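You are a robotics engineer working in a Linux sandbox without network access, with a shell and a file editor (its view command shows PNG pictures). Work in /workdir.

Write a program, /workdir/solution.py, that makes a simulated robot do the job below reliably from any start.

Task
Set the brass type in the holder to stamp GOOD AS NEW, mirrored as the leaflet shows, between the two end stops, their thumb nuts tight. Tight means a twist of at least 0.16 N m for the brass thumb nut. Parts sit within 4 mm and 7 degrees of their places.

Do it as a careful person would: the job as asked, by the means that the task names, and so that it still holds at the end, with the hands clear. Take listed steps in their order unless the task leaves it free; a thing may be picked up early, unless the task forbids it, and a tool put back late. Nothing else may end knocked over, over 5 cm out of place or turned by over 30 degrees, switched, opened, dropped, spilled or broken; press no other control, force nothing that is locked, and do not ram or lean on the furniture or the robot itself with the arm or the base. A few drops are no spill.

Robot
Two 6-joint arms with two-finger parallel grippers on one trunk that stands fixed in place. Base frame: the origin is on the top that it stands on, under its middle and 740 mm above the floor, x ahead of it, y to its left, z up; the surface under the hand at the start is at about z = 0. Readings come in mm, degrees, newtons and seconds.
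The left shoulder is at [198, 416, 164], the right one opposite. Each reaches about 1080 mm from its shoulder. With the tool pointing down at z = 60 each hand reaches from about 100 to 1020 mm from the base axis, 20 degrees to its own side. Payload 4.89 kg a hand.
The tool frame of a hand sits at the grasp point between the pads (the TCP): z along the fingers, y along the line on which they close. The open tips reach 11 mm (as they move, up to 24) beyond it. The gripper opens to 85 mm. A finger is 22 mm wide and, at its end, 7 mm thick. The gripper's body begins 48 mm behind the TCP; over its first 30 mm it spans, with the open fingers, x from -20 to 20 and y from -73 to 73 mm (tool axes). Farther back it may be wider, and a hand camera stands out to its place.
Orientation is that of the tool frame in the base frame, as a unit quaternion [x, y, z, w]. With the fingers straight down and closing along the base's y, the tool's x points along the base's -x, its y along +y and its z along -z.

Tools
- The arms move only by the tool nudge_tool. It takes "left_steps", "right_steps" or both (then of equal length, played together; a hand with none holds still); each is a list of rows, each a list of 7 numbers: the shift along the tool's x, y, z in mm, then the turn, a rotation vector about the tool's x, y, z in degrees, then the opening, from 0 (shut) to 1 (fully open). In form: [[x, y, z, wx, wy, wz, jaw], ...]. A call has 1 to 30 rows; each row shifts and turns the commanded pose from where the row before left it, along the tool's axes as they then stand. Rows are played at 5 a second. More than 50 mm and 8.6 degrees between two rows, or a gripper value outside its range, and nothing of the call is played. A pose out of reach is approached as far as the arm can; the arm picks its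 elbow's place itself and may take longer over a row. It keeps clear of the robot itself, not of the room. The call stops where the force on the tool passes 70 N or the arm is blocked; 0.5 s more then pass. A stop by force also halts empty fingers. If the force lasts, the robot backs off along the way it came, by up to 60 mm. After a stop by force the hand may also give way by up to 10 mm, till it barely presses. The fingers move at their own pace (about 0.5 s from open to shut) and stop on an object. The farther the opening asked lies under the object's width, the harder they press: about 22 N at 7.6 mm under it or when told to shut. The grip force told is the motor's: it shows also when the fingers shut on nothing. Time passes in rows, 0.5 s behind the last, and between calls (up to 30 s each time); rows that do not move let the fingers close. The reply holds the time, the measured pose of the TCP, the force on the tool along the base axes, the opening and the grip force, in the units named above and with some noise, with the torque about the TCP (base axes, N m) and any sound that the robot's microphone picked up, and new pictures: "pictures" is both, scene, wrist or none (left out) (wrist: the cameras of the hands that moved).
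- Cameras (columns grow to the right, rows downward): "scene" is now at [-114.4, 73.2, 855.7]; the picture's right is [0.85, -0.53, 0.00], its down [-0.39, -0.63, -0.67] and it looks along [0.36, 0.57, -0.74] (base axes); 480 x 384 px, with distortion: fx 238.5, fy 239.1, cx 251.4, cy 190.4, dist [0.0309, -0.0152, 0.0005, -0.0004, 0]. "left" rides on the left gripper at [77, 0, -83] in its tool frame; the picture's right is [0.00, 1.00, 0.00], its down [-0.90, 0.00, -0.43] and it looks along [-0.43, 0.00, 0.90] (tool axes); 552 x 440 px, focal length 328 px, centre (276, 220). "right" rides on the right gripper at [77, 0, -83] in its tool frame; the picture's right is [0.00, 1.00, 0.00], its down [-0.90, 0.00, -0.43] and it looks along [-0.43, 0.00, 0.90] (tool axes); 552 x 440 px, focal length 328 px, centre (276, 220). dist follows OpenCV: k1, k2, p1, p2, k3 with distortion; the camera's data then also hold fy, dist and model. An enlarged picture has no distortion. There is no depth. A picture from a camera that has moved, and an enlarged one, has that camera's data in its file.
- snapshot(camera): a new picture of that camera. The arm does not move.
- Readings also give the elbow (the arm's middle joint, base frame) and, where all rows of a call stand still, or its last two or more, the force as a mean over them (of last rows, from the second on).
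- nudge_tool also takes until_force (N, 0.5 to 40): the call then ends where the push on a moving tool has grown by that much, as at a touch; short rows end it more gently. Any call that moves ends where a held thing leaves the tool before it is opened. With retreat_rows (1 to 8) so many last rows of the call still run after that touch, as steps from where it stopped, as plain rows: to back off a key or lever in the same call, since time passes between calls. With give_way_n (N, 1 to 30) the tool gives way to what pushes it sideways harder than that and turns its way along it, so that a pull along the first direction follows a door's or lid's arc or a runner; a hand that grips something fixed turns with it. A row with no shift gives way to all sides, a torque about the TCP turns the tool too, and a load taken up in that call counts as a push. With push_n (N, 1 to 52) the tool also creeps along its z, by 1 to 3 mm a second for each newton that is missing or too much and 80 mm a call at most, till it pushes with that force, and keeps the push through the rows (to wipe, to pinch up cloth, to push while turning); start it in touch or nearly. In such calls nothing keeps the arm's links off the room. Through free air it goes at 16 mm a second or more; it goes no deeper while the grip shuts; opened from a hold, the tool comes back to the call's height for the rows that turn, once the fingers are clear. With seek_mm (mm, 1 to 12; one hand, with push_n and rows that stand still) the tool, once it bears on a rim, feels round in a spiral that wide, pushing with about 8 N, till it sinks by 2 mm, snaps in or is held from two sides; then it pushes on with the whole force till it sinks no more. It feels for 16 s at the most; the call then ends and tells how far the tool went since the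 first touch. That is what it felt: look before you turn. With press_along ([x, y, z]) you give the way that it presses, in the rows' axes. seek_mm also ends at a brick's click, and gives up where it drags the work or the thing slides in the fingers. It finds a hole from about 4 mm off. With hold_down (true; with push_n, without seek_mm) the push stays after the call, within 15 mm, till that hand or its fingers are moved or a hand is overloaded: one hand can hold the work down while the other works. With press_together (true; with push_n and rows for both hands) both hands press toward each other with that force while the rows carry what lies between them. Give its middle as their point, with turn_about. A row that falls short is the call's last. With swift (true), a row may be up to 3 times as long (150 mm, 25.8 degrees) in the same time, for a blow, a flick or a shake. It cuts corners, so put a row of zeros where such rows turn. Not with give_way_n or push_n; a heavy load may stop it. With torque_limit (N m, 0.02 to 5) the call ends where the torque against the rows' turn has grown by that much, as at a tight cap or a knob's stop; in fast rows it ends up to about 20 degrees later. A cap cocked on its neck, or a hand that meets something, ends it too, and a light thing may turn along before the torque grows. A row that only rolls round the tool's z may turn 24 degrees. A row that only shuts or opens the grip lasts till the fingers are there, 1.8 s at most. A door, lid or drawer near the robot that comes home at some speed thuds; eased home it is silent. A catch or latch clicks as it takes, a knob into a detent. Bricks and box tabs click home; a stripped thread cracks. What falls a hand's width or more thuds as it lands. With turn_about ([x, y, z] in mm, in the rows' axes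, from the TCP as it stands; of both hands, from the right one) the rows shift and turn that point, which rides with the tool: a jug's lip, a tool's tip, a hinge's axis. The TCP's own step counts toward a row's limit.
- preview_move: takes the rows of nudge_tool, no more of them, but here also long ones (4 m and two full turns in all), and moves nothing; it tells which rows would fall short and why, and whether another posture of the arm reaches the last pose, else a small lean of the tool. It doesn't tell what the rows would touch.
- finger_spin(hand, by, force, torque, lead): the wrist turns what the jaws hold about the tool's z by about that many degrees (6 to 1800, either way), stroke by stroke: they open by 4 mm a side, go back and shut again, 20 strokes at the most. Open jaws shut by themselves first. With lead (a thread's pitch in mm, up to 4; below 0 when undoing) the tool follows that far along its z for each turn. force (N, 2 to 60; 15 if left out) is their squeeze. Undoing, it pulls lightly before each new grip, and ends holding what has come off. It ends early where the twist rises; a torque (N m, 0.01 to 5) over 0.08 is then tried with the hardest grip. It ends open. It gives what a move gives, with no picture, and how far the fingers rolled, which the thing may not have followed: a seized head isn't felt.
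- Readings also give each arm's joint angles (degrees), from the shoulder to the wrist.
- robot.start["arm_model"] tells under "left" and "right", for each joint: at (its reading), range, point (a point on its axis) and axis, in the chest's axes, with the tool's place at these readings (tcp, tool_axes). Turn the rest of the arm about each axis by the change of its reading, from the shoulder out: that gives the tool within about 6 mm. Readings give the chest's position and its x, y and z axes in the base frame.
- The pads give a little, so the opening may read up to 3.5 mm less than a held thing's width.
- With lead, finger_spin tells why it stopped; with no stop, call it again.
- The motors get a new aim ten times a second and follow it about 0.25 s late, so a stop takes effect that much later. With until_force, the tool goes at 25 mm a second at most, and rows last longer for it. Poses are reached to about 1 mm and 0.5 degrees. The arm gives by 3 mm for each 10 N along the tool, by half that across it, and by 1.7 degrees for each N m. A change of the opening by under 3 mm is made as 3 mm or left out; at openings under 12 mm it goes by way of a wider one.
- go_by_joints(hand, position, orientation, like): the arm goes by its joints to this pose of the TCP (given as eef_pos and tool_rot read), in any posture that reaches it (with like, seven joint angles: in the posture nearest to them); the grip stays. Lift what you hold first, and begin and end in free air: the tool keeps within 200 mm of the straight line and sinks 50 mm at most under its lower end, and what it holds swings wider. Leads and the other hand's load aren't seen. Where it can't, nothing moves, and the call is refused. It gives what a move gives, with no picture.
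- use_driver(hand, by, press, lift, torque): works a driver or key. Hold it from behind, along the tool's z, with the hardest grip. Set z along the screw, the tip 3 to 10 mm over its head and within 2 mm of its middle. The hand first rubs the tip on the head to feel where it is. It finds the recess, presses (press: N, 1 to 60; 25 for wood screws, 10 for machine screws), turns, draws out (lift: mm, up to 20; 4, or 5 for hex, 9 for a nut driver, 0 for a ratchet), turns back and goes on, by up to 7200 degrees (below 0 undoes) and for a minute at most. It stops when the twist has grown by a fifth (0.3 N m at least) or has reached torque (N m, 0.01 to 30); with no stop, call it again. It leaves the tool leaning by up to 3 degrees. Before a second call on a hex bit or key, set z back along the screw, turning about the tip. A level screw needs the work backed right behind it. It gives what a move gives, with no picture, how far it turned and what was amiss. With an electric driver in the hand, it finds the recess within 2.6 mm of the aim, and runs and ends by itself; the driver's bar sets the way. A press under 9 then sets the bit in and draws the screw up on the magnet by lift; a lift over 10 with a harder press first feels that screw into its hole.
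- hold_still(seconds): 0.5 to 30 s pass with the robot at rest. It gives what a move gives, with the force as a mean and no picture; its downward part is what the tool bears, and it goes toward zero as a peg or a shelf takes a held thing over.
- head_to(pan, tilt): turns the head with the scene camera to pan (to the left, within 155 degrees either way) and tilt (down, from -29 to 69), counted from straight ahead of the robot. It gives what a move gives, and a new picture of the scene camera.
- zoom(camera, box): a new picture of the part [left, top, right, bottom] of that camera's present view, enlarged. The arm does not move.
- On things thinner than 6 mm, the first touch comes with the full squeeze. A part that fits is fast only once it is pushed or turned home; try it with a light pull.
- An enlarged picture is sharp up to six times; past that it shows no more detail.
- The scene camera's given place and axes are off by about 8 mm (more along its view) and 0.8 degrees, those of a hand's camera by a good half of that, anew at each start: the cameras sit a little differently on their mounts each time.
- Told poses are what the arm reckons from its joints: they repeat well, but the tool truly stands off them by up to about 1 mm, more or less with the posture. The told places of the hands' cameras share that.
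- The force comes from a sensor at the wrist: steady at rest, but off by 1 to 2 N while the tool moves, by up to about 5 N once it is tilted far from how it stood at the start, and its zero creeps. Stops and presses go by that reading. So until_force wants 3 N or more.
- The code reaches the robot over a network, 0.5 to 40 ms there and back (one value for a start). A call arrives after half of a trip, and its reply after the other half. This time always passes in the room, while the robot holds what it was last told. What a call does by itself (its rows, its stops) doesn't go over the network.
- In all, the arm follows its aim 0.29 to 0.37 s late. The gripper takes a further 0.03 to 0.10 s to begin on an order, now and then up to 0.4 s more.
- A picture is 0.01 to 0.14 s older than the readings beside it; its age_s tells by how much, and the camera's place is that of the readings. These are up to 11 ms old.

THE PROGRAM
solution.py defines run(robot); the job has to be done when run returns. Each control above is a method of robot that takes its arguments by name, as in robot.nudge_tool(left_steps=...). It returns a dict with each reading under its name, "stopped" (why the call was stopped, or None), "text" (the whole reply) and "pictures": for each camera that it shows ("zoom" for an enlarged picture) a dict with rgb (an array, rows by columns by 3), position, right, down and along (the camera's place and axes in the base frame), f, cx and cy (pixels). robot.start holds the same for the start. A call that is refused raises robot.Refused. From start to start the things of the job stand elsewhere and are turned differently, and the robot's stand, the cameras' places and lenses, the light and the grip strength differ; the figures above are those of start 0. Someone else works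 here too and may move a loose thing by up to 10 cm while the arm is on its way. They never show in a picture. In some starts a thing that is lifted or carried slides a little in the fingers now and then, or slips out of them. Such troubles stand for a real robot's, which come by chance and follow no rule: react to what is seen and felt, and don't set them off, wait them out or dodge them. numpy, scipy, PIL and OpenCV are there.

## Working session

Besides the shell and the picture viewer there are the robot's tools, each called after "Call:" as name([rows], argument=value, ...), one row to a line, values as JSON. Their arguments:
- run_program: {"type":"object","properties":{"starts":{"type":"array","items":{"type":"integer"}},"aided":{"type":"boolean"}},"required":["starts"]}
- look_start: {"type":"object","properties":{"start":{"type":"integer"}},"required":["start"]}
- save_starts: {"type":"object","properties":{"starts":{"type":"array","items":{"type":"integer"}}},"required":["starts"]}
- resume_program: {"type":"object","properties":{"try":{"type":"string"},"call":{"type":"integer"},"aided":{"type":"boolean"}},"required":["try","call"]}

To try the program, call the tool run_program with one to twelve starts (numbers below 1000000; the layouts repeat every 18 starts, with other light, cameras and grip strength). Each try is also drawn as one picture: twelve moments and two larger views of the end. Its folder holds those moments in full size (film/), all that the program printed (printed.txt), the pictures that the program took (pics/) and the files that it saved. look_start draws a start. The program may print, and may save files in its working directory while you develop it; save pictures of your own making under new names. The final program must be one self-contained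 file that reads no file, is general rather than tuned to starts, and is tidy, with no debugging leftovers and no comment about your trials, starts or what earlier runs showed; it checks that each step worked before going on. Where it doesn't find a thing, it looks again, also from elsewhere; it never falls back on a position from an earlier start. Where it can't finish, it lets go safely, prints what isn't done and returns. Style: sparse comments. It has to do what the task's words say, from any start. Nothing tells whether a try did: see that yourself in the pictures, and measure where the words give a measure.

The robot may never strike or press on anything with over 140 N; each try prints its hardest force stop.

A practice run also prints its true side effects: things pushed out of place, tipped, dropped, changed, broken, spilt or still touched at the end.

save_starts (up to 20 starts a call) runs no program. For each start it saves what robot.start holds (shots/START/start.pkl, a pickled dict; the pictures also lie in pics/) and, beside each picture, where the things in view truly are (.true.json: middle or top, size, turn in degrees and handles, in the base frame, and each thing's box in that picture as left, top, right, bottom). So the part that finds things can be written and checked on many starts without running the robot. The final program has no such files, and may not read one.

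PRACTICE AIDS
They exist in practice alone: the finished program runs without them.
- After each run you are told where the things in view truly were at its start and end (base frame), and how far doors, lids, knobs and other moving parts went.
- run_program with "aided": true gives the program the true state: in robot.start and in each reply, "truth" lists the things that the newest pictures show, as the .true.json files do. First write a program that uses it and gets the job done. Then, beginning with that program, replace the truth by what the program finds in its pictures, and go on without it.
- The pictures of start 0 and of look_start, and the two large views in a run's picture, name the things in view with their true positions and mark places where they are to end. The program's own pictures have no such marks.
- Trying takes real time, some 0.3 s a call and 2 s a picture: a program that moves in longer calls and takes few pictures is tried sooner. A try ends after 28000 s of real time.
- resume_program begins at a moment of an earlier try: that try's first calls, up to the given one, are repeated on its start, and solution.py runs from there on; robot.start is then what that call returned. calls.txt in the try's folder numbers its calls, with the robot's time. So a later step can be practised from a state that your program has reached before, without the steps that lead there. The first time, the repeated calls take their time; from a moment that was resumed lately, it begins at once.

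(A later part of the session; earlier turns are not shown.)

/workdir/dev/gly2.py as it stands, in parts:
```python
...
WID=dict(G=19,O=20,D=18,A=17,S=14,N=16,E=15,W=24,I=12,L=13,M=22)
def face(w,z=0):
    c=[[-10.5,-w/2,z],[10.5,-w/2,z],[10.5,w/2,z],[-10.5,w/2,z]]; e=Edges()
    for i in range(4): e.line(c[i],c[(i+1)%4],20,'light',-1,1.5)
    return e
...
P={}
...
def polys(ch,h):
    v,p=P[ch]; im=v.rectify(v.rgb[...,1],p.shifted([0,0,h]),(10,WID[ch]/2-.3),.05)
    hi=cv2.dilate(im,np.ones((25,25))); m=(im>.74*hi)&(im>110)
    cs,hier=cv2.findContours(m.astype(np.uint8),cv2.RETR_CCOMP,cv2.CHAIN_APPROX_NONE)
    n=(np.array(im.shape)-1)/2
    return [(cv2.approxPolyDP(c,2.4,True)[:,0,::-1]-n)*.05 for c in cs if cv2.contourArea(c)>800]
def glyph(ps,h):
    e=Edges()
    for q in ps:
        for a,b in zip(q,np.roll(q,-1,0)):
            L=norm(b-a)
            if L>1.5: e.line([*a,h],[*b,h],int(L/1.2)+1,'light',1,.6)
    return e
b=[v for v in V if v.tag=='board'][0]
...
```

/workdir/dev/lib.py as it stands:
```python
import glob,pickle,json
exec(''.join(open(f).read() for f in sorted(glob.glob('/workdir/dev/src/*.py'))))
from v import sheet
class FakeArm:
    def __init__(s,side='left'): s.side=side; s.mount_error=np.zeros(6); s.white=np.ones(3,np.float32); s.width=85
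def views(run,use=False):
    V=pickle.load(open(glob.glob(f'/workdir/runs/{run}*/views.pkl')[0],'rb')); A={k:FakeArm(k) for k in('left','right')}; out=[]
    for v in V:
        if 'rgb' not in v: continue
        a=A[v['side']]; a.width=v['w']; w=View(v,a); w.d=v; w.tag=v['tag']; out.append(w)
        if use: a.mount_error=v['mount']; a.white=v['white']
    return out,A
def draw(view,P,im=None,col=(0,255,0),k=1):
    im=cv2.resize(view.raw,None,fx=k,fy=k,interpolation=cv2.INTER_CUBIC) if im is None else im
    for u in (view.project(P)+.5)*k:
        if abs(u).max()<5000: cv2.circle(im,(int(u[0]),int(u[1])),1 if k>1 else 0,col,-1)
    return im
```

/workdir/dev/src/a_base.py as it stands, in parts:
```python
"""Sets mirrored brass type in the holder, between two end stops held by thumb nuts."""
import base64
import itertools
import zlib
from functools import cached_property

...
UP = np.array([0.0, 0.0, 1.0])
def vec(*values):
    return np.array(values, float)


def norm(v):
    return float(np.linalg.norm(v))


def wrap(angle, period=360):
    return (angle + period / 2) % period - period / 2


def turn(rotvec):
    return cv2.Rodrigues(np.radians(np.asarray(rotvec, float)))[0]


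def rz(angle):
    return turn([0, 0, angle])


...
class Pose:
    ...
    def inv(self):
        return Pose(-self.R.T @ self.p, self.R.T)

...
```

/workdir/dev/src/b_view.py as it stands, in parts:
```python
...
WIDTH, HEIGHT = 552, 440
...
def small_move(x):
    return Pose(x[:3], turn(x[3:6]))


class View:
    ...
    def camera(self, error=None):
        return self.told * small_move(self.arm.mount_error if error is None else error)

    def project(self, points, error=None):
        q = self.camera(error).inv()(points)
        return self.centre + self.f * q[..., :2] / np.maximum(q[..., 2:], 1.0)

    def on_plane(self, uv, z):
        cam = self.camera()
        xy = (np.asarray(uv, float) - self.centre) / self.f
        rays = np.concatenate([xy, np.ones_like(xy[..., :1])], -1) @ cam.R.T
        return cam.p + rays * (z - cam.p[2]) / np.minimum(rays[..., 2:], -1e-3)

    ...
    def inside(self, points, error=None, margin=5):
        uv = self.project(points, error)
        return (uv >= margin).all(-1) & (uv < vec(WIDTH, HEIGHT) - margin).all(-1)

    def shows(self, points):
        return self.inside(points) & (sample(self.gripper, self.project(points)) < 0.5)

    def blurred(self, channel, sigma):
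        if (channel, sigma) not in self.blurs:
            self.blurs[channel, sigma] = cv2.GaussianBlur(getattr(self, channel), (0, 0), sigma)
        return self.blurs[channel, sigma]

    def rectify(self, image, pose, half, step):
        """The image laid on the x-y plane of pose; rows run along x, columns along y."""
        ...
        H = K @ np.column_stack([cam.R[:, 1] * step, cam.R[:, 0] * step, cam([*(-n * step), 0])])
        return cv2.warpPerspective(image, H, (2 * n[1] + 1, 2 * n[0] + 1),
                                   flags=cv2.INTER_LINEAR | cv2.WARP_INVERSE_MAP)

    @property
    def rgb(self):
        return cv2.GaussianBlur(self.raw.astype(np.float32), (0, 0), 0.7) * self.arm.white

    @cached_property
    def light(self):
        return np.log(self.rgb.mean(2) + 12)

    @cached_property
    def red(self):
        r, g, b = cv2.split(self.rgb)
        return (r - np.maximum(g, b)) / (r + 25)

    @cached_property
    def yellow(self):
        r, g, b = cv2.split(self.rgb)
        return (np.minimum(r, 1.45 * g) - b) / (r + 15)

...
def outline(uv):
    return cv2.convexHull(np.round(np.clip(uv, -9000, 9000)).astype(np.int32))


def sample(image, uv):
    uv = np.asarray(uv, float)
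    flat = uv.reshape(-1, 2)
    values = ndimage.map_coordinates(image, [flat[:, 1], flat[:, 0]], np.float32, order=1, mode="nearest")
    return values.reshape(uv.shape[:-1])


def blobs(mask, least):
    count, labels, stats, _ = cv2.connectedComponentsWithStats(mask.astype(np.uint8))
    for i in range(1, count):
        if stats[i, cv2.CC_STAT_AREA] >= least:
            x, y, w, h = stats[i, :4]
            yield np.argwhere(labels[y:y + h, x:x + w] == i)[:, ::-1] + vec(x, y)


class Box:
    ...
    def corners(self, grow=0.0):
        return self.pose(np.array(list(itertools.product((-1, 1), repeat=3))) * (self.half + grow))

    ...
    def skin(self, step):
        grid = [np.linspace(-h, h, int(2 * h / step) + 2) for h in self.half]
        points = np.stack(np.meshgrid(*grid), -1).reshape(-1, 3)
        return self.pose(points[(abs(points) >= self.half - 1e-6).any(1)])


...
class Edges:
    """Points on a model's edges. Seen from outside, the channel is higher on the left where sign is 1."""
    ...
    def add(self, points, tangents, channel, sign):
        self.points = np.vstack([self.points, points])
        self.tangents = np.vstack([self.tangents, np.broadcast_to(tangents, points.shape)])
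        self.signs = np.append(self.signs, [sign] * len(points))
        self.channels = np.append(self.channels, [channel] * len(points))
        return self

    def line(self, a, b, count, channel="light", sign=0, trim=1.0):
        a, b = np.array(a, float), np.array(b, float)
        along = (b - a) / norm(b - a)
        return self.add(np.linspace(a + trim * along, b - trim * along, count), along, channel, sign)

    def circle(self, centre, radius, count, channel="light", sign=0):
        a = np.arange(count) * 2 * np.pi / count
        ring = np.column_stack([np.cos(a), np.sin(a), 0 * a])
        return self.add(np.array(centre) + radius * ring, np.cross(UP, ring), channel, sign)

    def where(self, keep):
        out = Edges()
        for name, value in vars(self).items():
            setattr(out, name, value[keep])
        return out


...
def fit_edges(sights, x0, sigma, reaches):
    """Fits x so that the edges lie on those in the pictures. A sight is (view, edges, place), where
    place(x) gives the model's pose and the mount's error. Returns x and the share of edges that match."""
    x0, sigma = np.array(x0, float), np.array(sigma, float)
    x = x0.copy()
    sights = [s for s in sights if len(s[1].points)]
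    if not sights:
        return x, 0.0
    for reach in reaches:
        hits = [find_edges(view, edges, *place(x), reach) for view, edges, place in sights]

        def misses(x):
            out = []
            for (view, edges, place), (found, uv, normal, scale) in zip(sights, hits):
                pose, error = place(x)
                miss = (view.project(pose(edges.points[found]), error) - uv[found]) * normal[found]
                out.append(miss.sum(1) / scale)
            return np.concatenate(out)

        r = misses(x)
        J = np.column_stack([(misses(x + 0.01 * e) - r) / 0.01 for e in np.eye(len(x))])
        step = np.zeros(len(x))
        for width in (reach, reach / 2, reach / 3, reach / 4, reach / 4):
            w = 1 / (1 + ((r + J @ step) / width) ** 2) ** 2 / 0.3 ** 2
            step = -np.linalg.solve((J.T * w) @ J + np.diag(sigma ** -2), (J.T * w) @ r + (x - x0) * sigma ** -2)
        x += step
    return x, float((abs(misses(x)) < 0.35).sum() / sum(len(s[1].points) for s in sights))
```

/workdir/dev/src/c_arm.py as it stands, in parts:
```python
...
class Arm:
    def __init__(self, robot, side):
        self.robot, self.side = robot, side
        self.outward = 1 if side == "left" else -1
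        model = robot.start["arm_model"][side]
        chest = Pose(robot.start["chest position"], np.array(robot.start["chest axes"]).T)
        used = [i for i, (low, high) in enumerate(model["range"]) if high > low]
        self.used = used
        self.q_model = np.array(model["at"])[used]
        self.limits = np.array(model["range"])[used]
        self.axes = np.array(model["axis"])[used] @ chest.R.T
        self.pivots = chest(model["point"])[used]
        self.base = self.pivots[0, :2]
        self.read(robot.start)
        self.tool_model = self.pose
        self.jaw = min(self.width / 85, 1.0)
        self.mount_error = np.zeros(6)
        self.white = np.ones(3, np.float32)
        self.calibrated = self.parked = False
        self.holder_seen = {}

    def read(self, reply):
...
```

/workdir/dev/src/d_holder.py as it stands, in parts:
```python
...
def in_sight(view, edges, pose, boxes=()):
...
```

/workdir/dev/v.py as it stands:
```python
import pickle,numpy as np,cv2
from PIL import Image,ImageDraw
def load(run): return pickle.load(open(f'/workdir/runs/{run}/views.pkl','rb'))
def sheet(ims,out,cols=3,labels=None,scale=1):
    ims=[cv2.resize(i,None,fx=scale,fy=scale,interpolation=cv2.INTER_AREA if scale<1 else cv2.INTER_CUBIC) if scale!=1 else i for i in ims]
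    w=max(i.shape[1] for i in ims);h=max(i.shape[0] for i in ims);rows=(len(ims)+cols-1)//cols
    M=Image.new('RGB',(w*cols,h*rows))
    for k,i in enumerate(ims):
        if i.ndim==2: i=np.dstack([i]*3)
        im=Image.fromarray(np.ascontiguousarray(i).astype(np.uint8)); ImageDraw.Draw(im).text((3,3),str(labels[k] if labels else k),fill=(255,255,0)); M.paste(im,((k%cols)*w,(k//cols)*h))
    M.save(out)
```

```bash
cd /workdir/dev; sed -i "s/int(L\/1.2)+1,'light',1,.6/int(L\/1.2)+1,'light',-1,.6/" gly2.py; python3 gly2.py | sed 's/np.float64//g'
```

```text
2 [((5.07), 0.85, 0.32), ((4.65), 0.84, 0.18), ((2.0), 0.94, 0.0), ((2.0), 1.0, 0.0), ((-0.7), 0.66, 0.1)] [[-8.15, -8.55, 8.3, 8.55], [-8.25, -3.5, 8.3, 3.5], [-8.3, -6.05, 8.3, 6.0]]
2.5 [((2.5), 0.85, 0.0), ((4.77), 0.84, 0.19), ((5.02), 0.94, 0.22), ((2.5), 1.0, 0.0), ((2.5), 0.66, 0.0)] [[-8.3, -8.45, 8.15, 8.5], [-8.3, -3.5, 8.25, 3.5], [-8.3, -6.05, 8.2, 5.9]]
3 [((5.49), 0.85, 0.31), ((4.64), 0.84, 0.24), ((5.18), 0.94, 0.21), ((7.02), 1.0, 0.29), ((4.42), 0.66, 0.16)] [[-8.3, -8.5, 8.15, 8.45], [-8.3, -3.5, 8.15, 3.45], [-8.35, -6.05, 8.15, 5.9]]
```

```bash
cd /workdir/dev; sed -i "s/int(L\/1.2)+1,'light',-1,.6/int(L\/1.2)+1,'light',1,.6/" gly2.py; cat >> gly2.py <<'E'
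ims=[]
for ch in 'DSEML':
    ps=polys(ch,3); p=P[ch][1]; g=glyph(ps,3)
    uv=b.project(p.p).astype(int); im=draw(b,p(g.points),k=8); im=draw(b,p(face(WID[ch]).points),im,(255,0,0),8)
    ims.append(im[uv[1]*8-200:uv[1]*8+200,uv[0]*8-200:uv[0]*8+200])
    v=P[ch][0]; uv=v.project(p.p).astype(int); ims.append(v.raw[uv[1]-150:uv[1]+150,uv[0]-150:uv[0]+150])
sheet(ims[::2]+ims[1::2],'m1.png',5,None,.8)
E
python3 gly2.py >/dev/null
```

```text
(no output)
```

View /workdir/dev/m1.png

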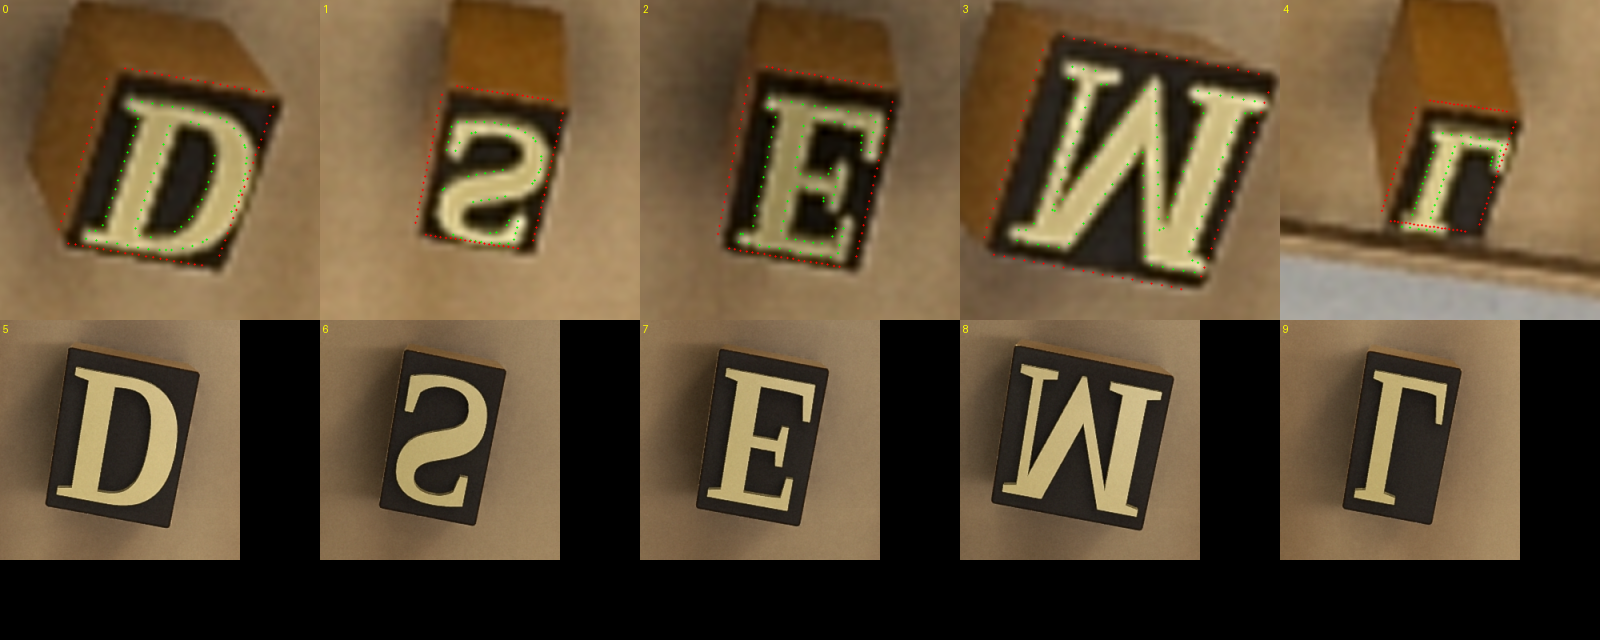

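```bash
cd /workdir/dev; cat > gly3.py <<'E'
import pickle,numpy as np,cv2,textwrap
P=pickle.load(open('polys.pkl','rb'))[2.5]
out=[]
for ch in 'GODASNEWILM':
    ps=P[ch]; al=np.vstack(ps); c=(al.max(0)+al.min(0))/2; c[1]*=(abs(c[1])<.2)
    s=[]
    for q in ps:
        q=cv2.approxPolyDP(((q-c)*10).astype(np.float32),1.7,True)[:,0].round().astype(int)
        s.append(' '.join(f'{a},{b}' for a,b in q))
    lines=textwrap.wrap(' / '.join(s),104)
    out.append(f'    "{ch}": '+'\n         '.join('"'+l+(' "' if i<len(lines)-1 else '"') for i,l in enumerate(lines))+',')
open('glyphs.txt','w').write('\n'.join(out)+'\n')
E
python3 gly3.py; wc glyphs.txt
cat > src/f_parts.py <<E


# ---------------------------------------------------------------- parts
# A part's frame sits at its middle and is parallel to the holder's once the part is set.

LETTERS = dict(G=19, O=20, D=18, A=17, S=14, N=16, E=15, W=24, I=12, L=13, M=22)
SIZES = {kind: vec(21, width, 23) for kind, width in LETTERS.items()}
SIZES.update(space=vec(21, 12, 19), stop=vec(21, 50, 11), nut=vec(22.5, 22.5, 11))
RELIEF, HOLE_Y, BOARD_Z = 2.5, -13.0, 8.0

# Outlines of the mirrored glyphs, in tenths of a millimetre.
GLYPHS = {
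$(cat glyphs.txt)
}
E
cat >> src/f_parts.py <<'E'


def strokes(kind):
    return [np.array([pair.split(",") for pair in loop.split()], float) / 10 for loop in GLYPHS[kind].split("/")]


@lru_cache(None)
def glyph_image(kind, step):
    """The glyph's share of each cell, and which cells lie on the face."""
    n, fine = int(17 / step), 8
    size = (2 * n + 1) * fine
    ink, face = np.zeros((2, size, size), np.uint8)

    def cells(xy):
        return np.round(np.array(xy)[:, ::-1] * fine / step + (size - 1) / 2).astype(np.int32)

    cv2.fillPoly(ink, [cells(loop) for loop in strokes(kind)], 255)
    cv2.fillPoly(face, [cells(vec([-1, -1], [1, -1], [1, 1], [-1, 1]) * (SIZES[kind][:2] / 2 - 0.5))], 255)
    ink, face = (cv2.resize(a, (2 * n + 1,) * 2, interpolation=cv2.INTER_AREA) / np.float32(255) for a in (ink, face))
    return cv2.GaussianBlur(ink, (0, 0), 0.6), face


@lru_cache(None)
def block_edges(kind, sides):
    """The edges seen from the given side (-1, 0 or 1) along each of the part's axes."""
    high = SIZES[kind] / 2
    low, top = -high, high[2]
    high = high - UP * RELIEF * (kind in LETTERS)
    edges = Edges()
    for i, j in itertools.permutations(range(3), 2):
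        k = 3 - i - j
        for s in (-1, 1) if sides[i] else ():
            inner, inked = sides[j] == s, kind in LETTERS and sides[2] == 1
            if inner and i < j:
                continue
            a, b = low.copy(), high.copy()
            a[i] = b[i] = (high if sides[i] > 0 else low)[i]
            a[j] = b[j] = (high if s > 0 else low)[j]
            left = int(np.cross(np.eye(3)[i] * sides[i], np.eye(3)[k])[j] * -s)
            count = int((b[k] - a[k]) / 2.2)
            if (inked and i == 2) or (kind == "stop" and not inner):
                edges.line(a, b, count, "light", -left, 1.5)
            else:
                edges.line(a, b, count // 2 + 1, "light", 0, 2)
                if not inner:
                    edges.line(a, b, count, "yellow", left, 1.5)
    if kind == "stop" and sides[2]:
        edges.circle([0, HOLE_Y, top * sides[2]], 3.6, 28)
    if kind in LETTERS and sides[2] == 1:
        for loop in strokes(kind):
            for a, b in zip(loop, np.roll(loop, -1, 0)):
                if norm(b - a) > 1.5:
                    edges.line([*a, top], [*b, top], int(norm(b - a) / 2) + 1, "light", 1, 0.7)
    return edges


def nut_edges(eye):
    radius, top = SIZES["nut"][0] / 2 - 0.25, SIZES["nut"][2] / 2 * np.sign(eye[2])
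    sign = int(np.sign(top))
    near = Edges().circle([0, 0, top], radius, 48, "yellow", sign)
    far = Edges().circle([0, 0, -top], radius, 48, "yellow", sign)
    edges = Edges().circle([0, 0, top], radius, 24).circle([0, 0, top], 3.0, 16)
    for ring, way in ((near, -1), (far, 1)):
        ring = ring.where(way * (ring.points[:, :2] @ eye[:2] - radius ** 2) > 0)
        edges.add(ring.points, ring.tangents, "yellow", sign)
    return edges


class Part:
    def __init__(self, kind, pose, score=0.0):
        self.kind, self.pose, self.score = kind, pose, score
        self.size = SIZES[kind]

    def moved(self, pose):
        return Part(self.kind, pose, self.score)

    @property
    def box(self):
        return Box(self.pose, self.size)

    @property
    def height(self):
        return float(abs(self.pose.R[2]) @ self.size)

    def hull(self):
        """Its corners, in its own frame."""
        if self.kind == "nut":
            return np.vstack([Edges().circle([0, 0, s * self.size[2] / 2], self.size[0] / 2, 16).points for s in (-1, 1)])
        return np.minimum(Box(Pose(), self.size).corners(), self.size / 2 - UP * RELIEF * (self.kind in LETTERS))

    def edges(self, view, boxes=()):
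        eye = self.pose.inv()(view.camera().p)
        if self.kind == "nut":
            edges = nut_edges(eye)
        else:
            edges = block_edges(self.kind, tuple(int(s) for s in np.sign(eye) * (abs(eye) > self.size / 2 + 0.03 * norm(eye))))
        return in_sight(view, edges, self.pose, boxes)

    def likeness(self, view):
        """From 0 to 1: whether its faces have the right colours in the picture."""
        eye = view.camera().p
        points = Box(self.pose, self.size - 3 - UP * RELIEF * (self.kind in LETTERS) * 2).skin(2.5)
        if self.kind == "nut":
            points = points[np.linalg.norm(self.pose.inv()(points)[:, :2], axis=1) < 9.5]
        points = points[view.shows(points)]
        if len(points) < 20:
            return 0.0
        local = self.pose.inv()(eye)
        if self.kind in LETTERS and local[2] > 0.25 * norm(local):
            ink, face = glyph_image(self.kind, 0.5)
            seen = view.rectify(view.green, self.pose * Pose(UP * self.size[2] / 2), 17, 0.5)[face > 0.9]
            return float(np.clip(np.corrcoef(seen + 1e-3 * ink[face > 0.9], ink[face > 0.9])[0, 1] / 0.92, 0, 1.1) ** 2)
        yellow, light = (sample(channel, view.project(points)) for channel in (view.yellow, view.light))
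        if self.kind == "stop":
            return float(((yellow < 0.25) & (light < 4.75)).mean())
        return float(np.clip((yellow - 0.35) / 0.2, 0, 1).mean() ** 0.5)

    def fitted(self, view, sigma=(4, 4, 1, 0, 0, 8), reaches=(2, 1.5, 1, 0.7, 0.5), frame=None, boxes=()):
        """The part, shifted and turned along the frame's axes to lie on its edges in the picture."""
        about = Pose(self.pose.p, frame)
        local = about.inv() * self.pose
        sight = (view, self.edges(view, boxes), lambda x: (about * small_move(x) * local, None))
        x, share = fit_edges([sight], np.zeros(6), np.maximum(sigma, 1e-3), reaches)
        part = self.moved(about * small_move(x) * local)
        part.score = share * part.likeness(view) * min(len(sight[1].points) / 50, 1)
        return part


def attitudes(kind):
    """The ways in which the part can lie, upright first."""
    turns = {"nut": [[0, 90, 0]], "stop": [[0, 90, 0]], "space": [[0, 90, 0], [90, 0, 0]]}
    return [np.eye(3)] + [turn(t) for t in turns.get(kind, [[0, 90, 0], [0, -90, 0], [90, 0, 0], [-90, 0, 0], [180, 0, 0]])]


def ground_under(view, uv):
    """The height of what carries the thing in that place of the picture: a wooden board or the bench."""
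    ring = Edges().circle(view.on_plane(uv, 14), 23, 48).points
    ring = view.project(ring[view.shows(ring)])
    yellow = sample(view.yellow, ring)[sample(view.light, ring) > 4.3]
    return view.arm.bench_z + BOARD_Z * (((yellow > 0.25) & (yellow < 0.6)).sum() > (yellow < 0.25).sum())


@lru_cache(None)
def glyph_bank():
    names, inks, faces = [], [], []
    for kind, yaw in itertools.product(LETTERS, range(0, 360, 6)):
        ink, face = (cv2.warpAffine(a, cv2.getRotationMatrix2D((17, 17), yaw, 1), (35, 35)).ravel()
                     for a in glyph_image(kind, 1.0))
        ink = ink - face @ ink / face.sum()
        names.append((kind, yaw))
        inks.append(face * ink / np.sqrt(face @ ink ** 2))
        faces.append(face)
    return names, np.array(inks), np.array(faces)


def glyph_spots(view):
    """Places in the picture with thin bright yellowish strokes on a dark ground."""
    scale = view.scale(view.on_plane(view.centre * 0 + [WIDTH / 2, HEIGHT / 2], 27))
    shrink = min(2.0 / scale, 1.0)
    light, yellow = (cv2.resize(a, None, fx=shrink, fy=shrink, interpolation=cv2.INTER_AREA) for a in (view.light, view.yellow))
    k = scale * shrink
    ground = cv2.morphologyEx(light, cv2.MORPH_OPEN, np.ones((int(3.2 * k) * 2 + 1,) * 2))
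    ink = cv2.GaussianBlur(((light - ground > 0.45) & (ground < 4.7) & (yellow > 0.2)).astype(np.float32), (0, 0), 6 * k)
    peaks = (ink > 0.1) & (ink == cv2.dilate(ink, np.ones((int(6 * k) * 2 + 1,) * 2)))
    return np.argwhere(peaks)[:, ::-1] / shrink


def read_letter(view, uv):
    """The upright letter at that place of the picture, or None."""
    top = view.on_plane(uv, ground_under(view, uv) + 23)
    patch = view.rectify(view.blurred("green", round(0.3 * view.scale(top), 1) + 0.1), Pose(top), 23, 1.0)
    windows = np.lib.stride_tricks.sliding_window_view(patch - patch.mean(), (35, 35)).reshape(-1, 35 * 35).T
    names, inks, faces = glyph_bank()
    spread = faces @ windows ** 2 - (faces @ windows) ** 2 / faces.sum(1, keepdims=True)
    match = inks @ windows / np.sqrt(np.maximum(spread, 0) + 1e3)
    tried = []
    for i in np.argsort(-match.max(1))[:40]:
        kind, yaw = names[i]
        fresh = all(p.kind != kind or abs(wrap(p.pose.yaw - yaw)) > 30 for p in tried)
        if fresh and match[i].max() > max(0.6, match.max() - 0.12) and len(tried) < 4:
            shift = np.array(divmod(match[i].argmax(), 13)) - 6
            tried.append(Part(kind, Pose(top + [*shift, -11.5], rz(yaw))).fitted(view, reaches=(1.2, 1, 0.7, 0.5)))
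    return max(tried, key=lambda p: p.likeness(view) + 0.3 * p.score, default=None)


def match_outline(view, uv, kinds):
    """Parts of these kinds, lying so that their outline is like that of the patch of pixels."""
    ground, eye = ground_under(view, uv.mean(0)), view.camera().p
    ways = Edges().circle([0, 0, 0], 1, 24).points[:, :2]
    extent = (view.on_plane(outline(uv)[:, 0], ground)[:, :2] @ ways.T).max(0)
    spins = np.array([rz(yaw) for yaw in range(0, 360, 6)])
    guesses = []
    for kind in kinds:
        for R in attitudes(kind)[kind in LETTERS:]:
            part = Part(kind, Pose(R=R))
            centre = view.on_plane(uv.mean(0), ground + part.height / 2)
            rays = centre + part.pose(part.hull()) @ spins.transpose(0, 2, 1) - eye
            miss = extent - ((eye + rays * (ground - eye[2]) / rays[..., 2:])[..., :2] @ ways.T).max(1)
            shifts = miss @ ways / 12
            miss -= shifts @ ways.T
            cost = miss.std(1) + 0.5 * abs(miss.mean(1))
            lowest = np.flatnonzero((cost <= np.roll(cost, 1)) & (cost < np.roll(cost, -1)))
            lowest = lowest[np.argsort(cost[lowest])][:4 if kind in LETTERS else 2] if kind != "nut" else [cost.argmin()]
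            guesses += [(cost[i], part.moved(Pose(centre + [*shifts[i], 0], spins[i] @ R))) for i in lowest]
    least = min(cost for cost, _ in guesses)
    return [part for cost, part in guesses if cost < min(least + 0.6, 2.5)]


def patches(view):
    """Patches of pixels that may be brass parts or end stops, with the kinds they may be."""
    area = view.scale(view.on_plane([WIDTH / 2, HEIGHT / 2], 10)) ** 2
    free = view.gripper == 0
    masks = [(view.yellow > level, ["space", "nut"]) for level in (0.3, 0.56)]
    masks += [((view.light < level) & (view.yellow < 0.3), ["stop"]) for level in (4.2, 4.6)]
    for mask, kinds in masks:
        for uv in blobs(cv2.morphologyEx((mask & free).astype(np.uint8), cv2.MORPH_OPEN, np.ones((3, 3))), 100 * area):
            if len(uv) < 2500 * area:
                yield uv, kinds


def find_parts(view, expected=(), tumbled=()):
    """The loose parts that the picture shows. Letters that may have fallen over are named in tumbled."""
    found = [read_letter(view, uv) for uv in glyph_spots(view)]
    found = [p for p in found if p and p.score > 0.4]
    shapes = [outline(view.project(p.box.corners(2))) for p in found]
    for uv, kinds in patches(view):
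        if all(cv2.pointPolygonTest(shape, uv.mean(0), False) < 0 for shape in shapes):
            kinds = kinds + list(tumbled) * ("nut" in kinds)
            found += [p.fitted(view) for p in match_outline(view, uv, kinds)]
    found += [p.fitted(view) for p in expected if view.inside(p.pose.p)]
    parts = []
    for part in sorted(found, key=lambda p: -p.score):
        if part.score > 0.4 and all(norm(part.pose.p[:2] - p.pose.p[:2]) > 11 for p in parts):
            parts.append(part)
    return parts
E
python3 - <<'E'
import re
p='/workdir/dev/src/a_base.py'; s=open(p).read()
s=s.replace("import base64\nimport itertools\nimport zlib\nfrom functools import cached_property","import itertools\nfrom functools import cached_property, lru_cache"); open(p,'w').write(s)
p='/workdir/dev/src/b_view.py'; s=open(p).read()
s=s.replace('''    @cached_property
    def red(self):''','''    @cached_property
    def green(self):
        return self.rgb[..., 1].copy()

    @cached_property
    def red(self):''')
s=s.replace('''    return x, float((abs(misses(x)) < 0.35).sum() / sum(len(s[1].points) for s in sights))''','''    near = max(0.35, 1.0 / hits[0][3])
    return x, float((abs(misses(x)) < near).sum() / sum(len(s[1].points) for s in sights))''')
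open(p,'w').write(s)
p='/workdir/dev/src/c_arm.py'; s=open(p).read()
s=s.replace("        self.calibrated = self.parked = False\n","        self.bench_z = 0.0\n        self.calibrated = self.parked = False\n"); open(p,'w').write(s)
p='/workdir/dev/lib.py'; s=open(p).read()
s=s.replace("s.width=85","s.width=85; s.bench_z=0.")
s+='''
def overlay(v,parts,k=1):
    im=cv2.resize(v.raw,None,fx=k,fy=k,interpolation=cv2.INTER_CUBIC)
    for p in parts:
        draw(v,p.pose(p.edges(v).points),im,k=k); u=(v.project(p.pose.p)*k).astype(int)
        cv2.putText(im,'%s %.2f'%(p.kind,p.score),(int(u[0])-20,int(u[1])-15),0,.4,(255,0,0),1)
    return im
def desc(p): return '%s(%.0f,%.0f,%.1f|%.0f h%.0f s%.2f)'%(p.kind,*p.pose.p,p.pose.yaw,p.height,p.score)
'''
open(p,'w').write(s)
E
cat > t7.py <<'E'
from lib import *
import time,sys
run=sys.argv[1]
V,A=views(run); cal=pickle.load(open(f'cal_{run}.pkl','rb'))
for k in A: A[k].mount_error,A[k].white=cal[k]
ims=[]
for v in V:
    if v.tag in('find','board','cal','letter'):
        t=time.time(); P=find_parts(v); print(v.tag,v.d.get('t',{}).get('name','')[7:8],'%.1fs'%(time.time()-t),*[desc(p) for p in P])
        if v.tag!='letter' and len(P)>3: ims.append(overlay(v,P))
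sheet(ims[:6],'m1.png',3)
E
python3 t7.py 008_start5
```

```text
  24  326 2374 glyphs.txt
find  1.3s nut(395,184,5.4|-258 h11 s0.96) nut(432,74,5.5|-102 h11 s0.95) D(332,-152,19.5|4 h23 s0.87) G(323,356,19.5|-4 h23 s0.85) W(320,390,19.6|1 h23 s0.84) M(279,-155,19.5|3 h23 s0.82) O(374,392,19.4|-182 h23 s0.78) A(257,397,19.5|-165 h23 s0.77) N(268,335,19.6|0 h23 s0.76) I(376,339,19.5|1 h23 s0.74) stop(449,200,5.5|-168 h11 s0.70) S(388,-204,19.3|5 h23 s0.66) space(681,201,9.7|-107 h19 s0.64) L(439,-148,19.6|1 h23 s0.59) stop(431,3,5.5|-30 h11 s0.59)
cal  0.5s nut(395,184,5.8|-102 h11 s0.98) nut(432,74,5.7|-102 h11 s0.97) stop(445,200,9.9|15 h21 s0.72) I(376,339,19.3|-177 h23 s0.69) stop(427,3,10.9|-30 h21 s0.67) nut(437,-144,19.2|-76 h23 s0.51)
cal  0.4s nut(432,74,5.8|60 h11 s0.89) D(332,-152,19.5|3 h23 s0.80) O(280,-207,19.4|0 h23 s0.73) nut(334,-207,13.5|78 h11 s0.68) M(278,-153,19.7|0 h23 s0.67) nut(395,185,5.6|12 h11 s0.64) stop(431,4,5.2|-30 h11 s0.57) S(391,-214,11.5|4 h23 s0.41) nut(440,-151,13.6|-60 h11 s0.41)
cal  0.4s nut(432,73,5.6|36 h11 s0.80) stop(432,2,5.3|-30 h11 s0.73) nut(396,184,5.6|12 h11 s0.72) stop(449,200,5.4|-166 h11 s0.67)
cal  0.6s nut(431,73,5.6|-168 h11 s0.94) nut(395,184,5.2|-258 h11 s0.94) space(377,342,13.9|-119 h12 s0.71) stop(821,375,10.6|-248 h21 s0.68) space(257,397,13.9|88 h12 s0.63) stop(431,2,5.1|-30 h11 s0.61) stop(448,198,5.4|-164 h11 s0.56) N(268,334,19.6|-1 h23 s0.54)
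cal  0.5s nut(395,183,6.1|78 h11 s0.92) nut(432,73,5.7|12 h11 s0.84) G(323,355,19.3|-1 h23 s0.71) N(268,334,19.7|4 h23 s0.66) stop(449,199,5.5|-162 h11 s0.57) nut(375,388,13.4|-258 h11 s0.52) nut(377,340,13.6|-12 h11 s0.50) I(257,406,11.5|2 h23 s0.43)
cal  0.4s I(376,339,19.3|-182 h23 s0.78) nut(396,184,5.6|-126 h11 s0.75) O(375,392,19.3|-181 h23 s0.70) stop(449,200,5.4|-166 h11 s0.65) nut(127,248,11.2|67 h23 s0.59) W(320,401,11.5|2 h23 s0.49) G(323,355,19.5|1 h23 s0.46)
cal  0.2s nut(432,74,5.6|-234 h11 s0.72) nut(396,184,5.5|36 h11 s0.64)
cal  0.2s nut(432,74,5.6|12 h11 s0.66) stop(449,201,4.9|-165 h11 s0.58) stop(337,220,10.4|-178 h21 s0.49)
cal  0.2s nut(431,74,5.7|-234 h11 s0.81) nut(395,184,5.9|60 h11 s0.74)
cal  0.0s
cal  0.0s
letter a 0.1s A(256,397,19.2|-163 h23 s1.10)
letter w 0.1s W(320,391,19.1|2 h23 s1.11)
letter g 0.1s G(324,356,19.1|-2 h23 s1.11)
letter o 0.1s O(374,393,19.2|2 h23 s1.11)
letter n 0.1s N(268,335,19.2|2 h23 s1.10)
letter i 0.1s I(376,339,19.1|-178 h23 s1.10)
cal  0.5s nut(395,182,6.0|-12 h11 s0.97) nut(432,71,5.8|78 h11 s0.95) stop(445,198,10.3|15 h21 s0.75) I(376,338,19.4|3 h23 s0.71) stop(429,2,10.9|-210 h21 s0.70) nut(438,-148,19.2|-73 h23 s0.44)
cal  0.5s D(333,-157,19.5|3 h23 s0.79) nut(433,71,5.6|12 h11 s0.76) nut(335,-212,13.5|-258 h11 s0.68) M(278,-159,19.8|1 h23 s0.67) stop(429,2,10.7|-211 h21 s0.65) space(146,-164,9.6|10 h19 s0.63) nut(390,-210,13.5|-192 h11 s0.56) O(280,-214,19.5|-1 h23 s0.55) space(442,-155,14.1|-262 h12 s0.54) nut(396,182,5.6|54 h11 s0.46)
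cal  0.3s stop(432,-0,4.8|-30 h11 s0.87) nut(396,183,5.6|78 h11 s0.67) stop(450,199,5.4|-165 h11 s0.62) nut(432,71,5.5|78 h11 s0.62)
cal  0.6s nut(396,183,5.2|-102 h11 s0.95) nut(432,71,6.0|-72 h11 s0.92) space(376,338,17.7|-180 h19 s0.74) space(256,398,13.9|-212 h12 s0.65) stop(432,-0,5.0|-30 h11 s0.58) stop(448,198,5.5|-164 h11 s0.57) N(268,333,19.8|0 h23 s0.57)
cal  0.5s nut(396,182,5.7|18 h11 s0.90) space(123,250,9.4|-23 h19 s0.84) nut(433,72,5.6|-252 h11 s0.67) G(323,355,19.6|-2 h23 s0.65) N(268,333,19.8|2 h23 s0.63) stop(449,199,5.5|-162 h11 s0.62) nut(257,398,13.6|-198 h11 s0.61) O(374,392,19.5|-179 h23 s0.55)
cal  0.4s space(122,249,9.4|-205 h19 s0.82) I(376,338,19.4|-1 h23 s0.81) nut(396,182,5.6|36 h11 s0.67) stop(450,199,5.3|-165 h11 s0.63) nut(374,388,13.3|78 h11 s0.48)
cal  0.2s nut(432,71,5.7|-12 h11 s0.65) nut(395,182,5.5|-258 h11 s0.47)
cal  0.1s nut(433,71,5.6|36 h11 s0.55)
cal  0.2s nut(396,183,5.7|36 h11 s0.68) nut(433,71,5.5|12 h11 s0.64)
cal  0.0s
cal  0.1s
letter o 0.1s O(281,-211,20.4|2 h23 s1.11)
letter d 0.1s D(332,-155,20.3|2 h23 s1.10)
letter s 0.1s S(388,-207,20.1|2 h23 s1.10)
letter e 0.1s E(334,-209,20.1|2 h23 s1.10)
letter m 0.1s M(279,-157,20.5|2 h23 s1.11)
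board  0.4s O(281,-212,19.5|-178 h23 s0.99) M(279,-157,19.5|2 h23 s0.95) S(389,-207,19.8|2 h23 s0.86) E(336,-209,19.3|2 h23 s0.78) L(441,-150,19.6|4 h23 s0.77) stop(433,2,5.4|-31 h11 s0.69) D(333,-155,19.4|4 h23 s0.65)
```

```bash
cd /workdir; for s in 5 2 8; do grep -A1 touch runs/008_start$s/printed.txt | sed 's/the force on the tool changed by as much as was asked//' | cut -c1-150; done; python3 - <<'E'
import pickle
d=pickle.load(open('/workdir/shots/5/start.pkl','rb'))
print(d['arm_model']['right']['range'])
import json,glob
for s in range(18):
    d=pickle.load(open(f'/workdir/shots/{s}/start.pkl','rb'))
    print(s,d['left_eef_pos'],d['right_eef_pos'],[round(x) for x in d['left_joint angles']],[round(x) for x in d['right_joint angles']])
E
```

```text
left touch stopped in row 17 (left hand): ; the commanded pose now lies on the row's line, as far along as the tool got [234.4 104.7  24.1] [ 0.3 -0.1
[234.4 104.7  24.2] [-0.2 -0.1  0.3]
--
right touch stopped in row 16 (right hand): ; the commanded pose now lies on the row's line, as far along as the tool got [235.1 104.9  24. ] [0.2 0. 
[235.1 104.9  24. ] [0.1 0.  1.5]
left touch stopped in row 19 (left hand): ; the commanded pose now lies on the row's line, as far along as the tool got [182.4  98.1  23.8] [0.2 0.  1
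[182.4  98.2  23.8] [ 0.2 -0.2  0.8]
--
right touch stopped in row 16 (right hand): ; the commanded pose now lies on the row's line, as far along as the tool got [182.   98.6  24.1] [-0.4  0
[182.   98.6  24.1] [-0.4  0.3  1.3]
left touch stopped in row 17 (left hand): ; the commanded pose now lies on the row's line, as far along as the tool got [189.2  98.1  24. ] [-0.6  0.5
[189.2  98.1  24. ] [-0.8  0.4  1.1]
--
right touch stopped in row 16 (right hand): ; the commanded pose now lies on the row's line, as far along as the tool got [189.6  99.2  23.8] [0.7 1.1
[189.6  99.2  23.8] [ 0.   1.2 -0.1]
[[-170.0, 170.0], [-95.0, 112.0], [0.0, 0.0], [2.0, 164.0], [-66.0, 273.0], [-170.0, 170.0], [-175.0, 175.0]]
0 [207.6, 919.6, 303.7] [472.2, 37.5, 309.2] [-88, 2, 0, 94, 96, 90, -88] [35, 15, 0, 78, 93, 90, 35]
1 [649.7, 390.5, 331.4] [540.0, -152.2, 279.2] [-10, 11, 0, 80, 91, 90, -10] [15, 6, 0, 93, 100, 90, 15]
2 [563.2, 305.5, 314.6] [542.5, -143.2, 307.5] [-2, 1, 0, 94, 94, 90, -2] [16, 7, 0, 89, 96, 90, 16]
3 [534.3, 264.3, 310.6] [524.8, -198.7, 315.4] [3, -1, 0, 96, 95, 90, 3] [10, 1, 0, 94, 95, 90, 10]
4 [530.0, 343.2, 324.5] [550.3, -109.3, 304.9] [-7, -5, 0, 98, 93, 90, -7] [19, 10, 0, 85, 95, 90, 19]
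5 [482.4, 286.0, 340.5] [565.6, -233.5, 312.1] [0, -9, 0, 100, 90, 90, 0] [6, 4, 0, 91, 95, 90, 6]
6 [482.5, 285.6, 255.1] [537.7, -159.5, 306.5] [0, -8, 0, 111, 103, 90, 0] [14, 5, 0, 91, 96, 90, 14]
7 [331.0, 872.5, 333.6] [468.0, -80.7, 353.5] [-74, 2, 0, 90, 92, 90, -74] [25, 3, 0, 86, 89, 90, 25]
8 [546.4, 312.5, 262.3] [522.7, -203.9, 315.8] [-3, 0, 0, 103, 102, 90, -3] [10, 0, 0, 94, 94, 90, 10]
9 [341.0, 873.6, 259.2] [558.3, -52.5, 322.1] [-73, 5, 0, 98, 103, 90, -73] [24, 15, 0, 76, 91, 90, 24]
10 [472.4, 303.0, 300.7] [534.5, -170.6, 351.3] [-2, -11, 0, 107, 96, 90, -2] [13, 4, 0, 86, 89, 90, 13]
11 [499.9, 254.7, 298.6] [527.1, -192.6, 349.8] [4, -5, 0, 102, 97, 90, 4] [11, 1, 0, 88, 90, 90, 11]
12 [508.2, 313.5, 332.1] [547.7, -120.0, 321.8] [-4, -7, 0, 99, 92, 90, -4] [18, 9, 0, 84, 93, 90, 18]
13 [479.6, 291.2, 287.3] [593.0, -176.3, 300.8] [-1, -10, 0, 107, 98, 90, -1] [11, 11, 0, 85, 96, 90, 11]
14 [207.4, 920.2, 315.8] [386.9, 33.0, 355.4] [-88, 2, 0, 93, 94, 90, -88] [40, 7, 0, 82, 88, 90, 40]
15 [315.9, 788.9, 336.5] [386.3, 42.4, 310.2] [-73, -9, 0, 99, 91, 90, -73] [41, 8, 0, 87, 95, 90, 41]
16 [206.4, 927.2, 335.4] [388.8, 2.6, 347.0] [-89, 2, 0, 89, 92, 90, -89] [38, 4, 0, 86, 90, 90, 38]
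17 [566.0, 250.3, 325.3] [569.5, -196.5, 357.2] [4, 3, 0, 90, 93, 90, 4] [10, 6, 0, 82, 88, 90, 10]
```

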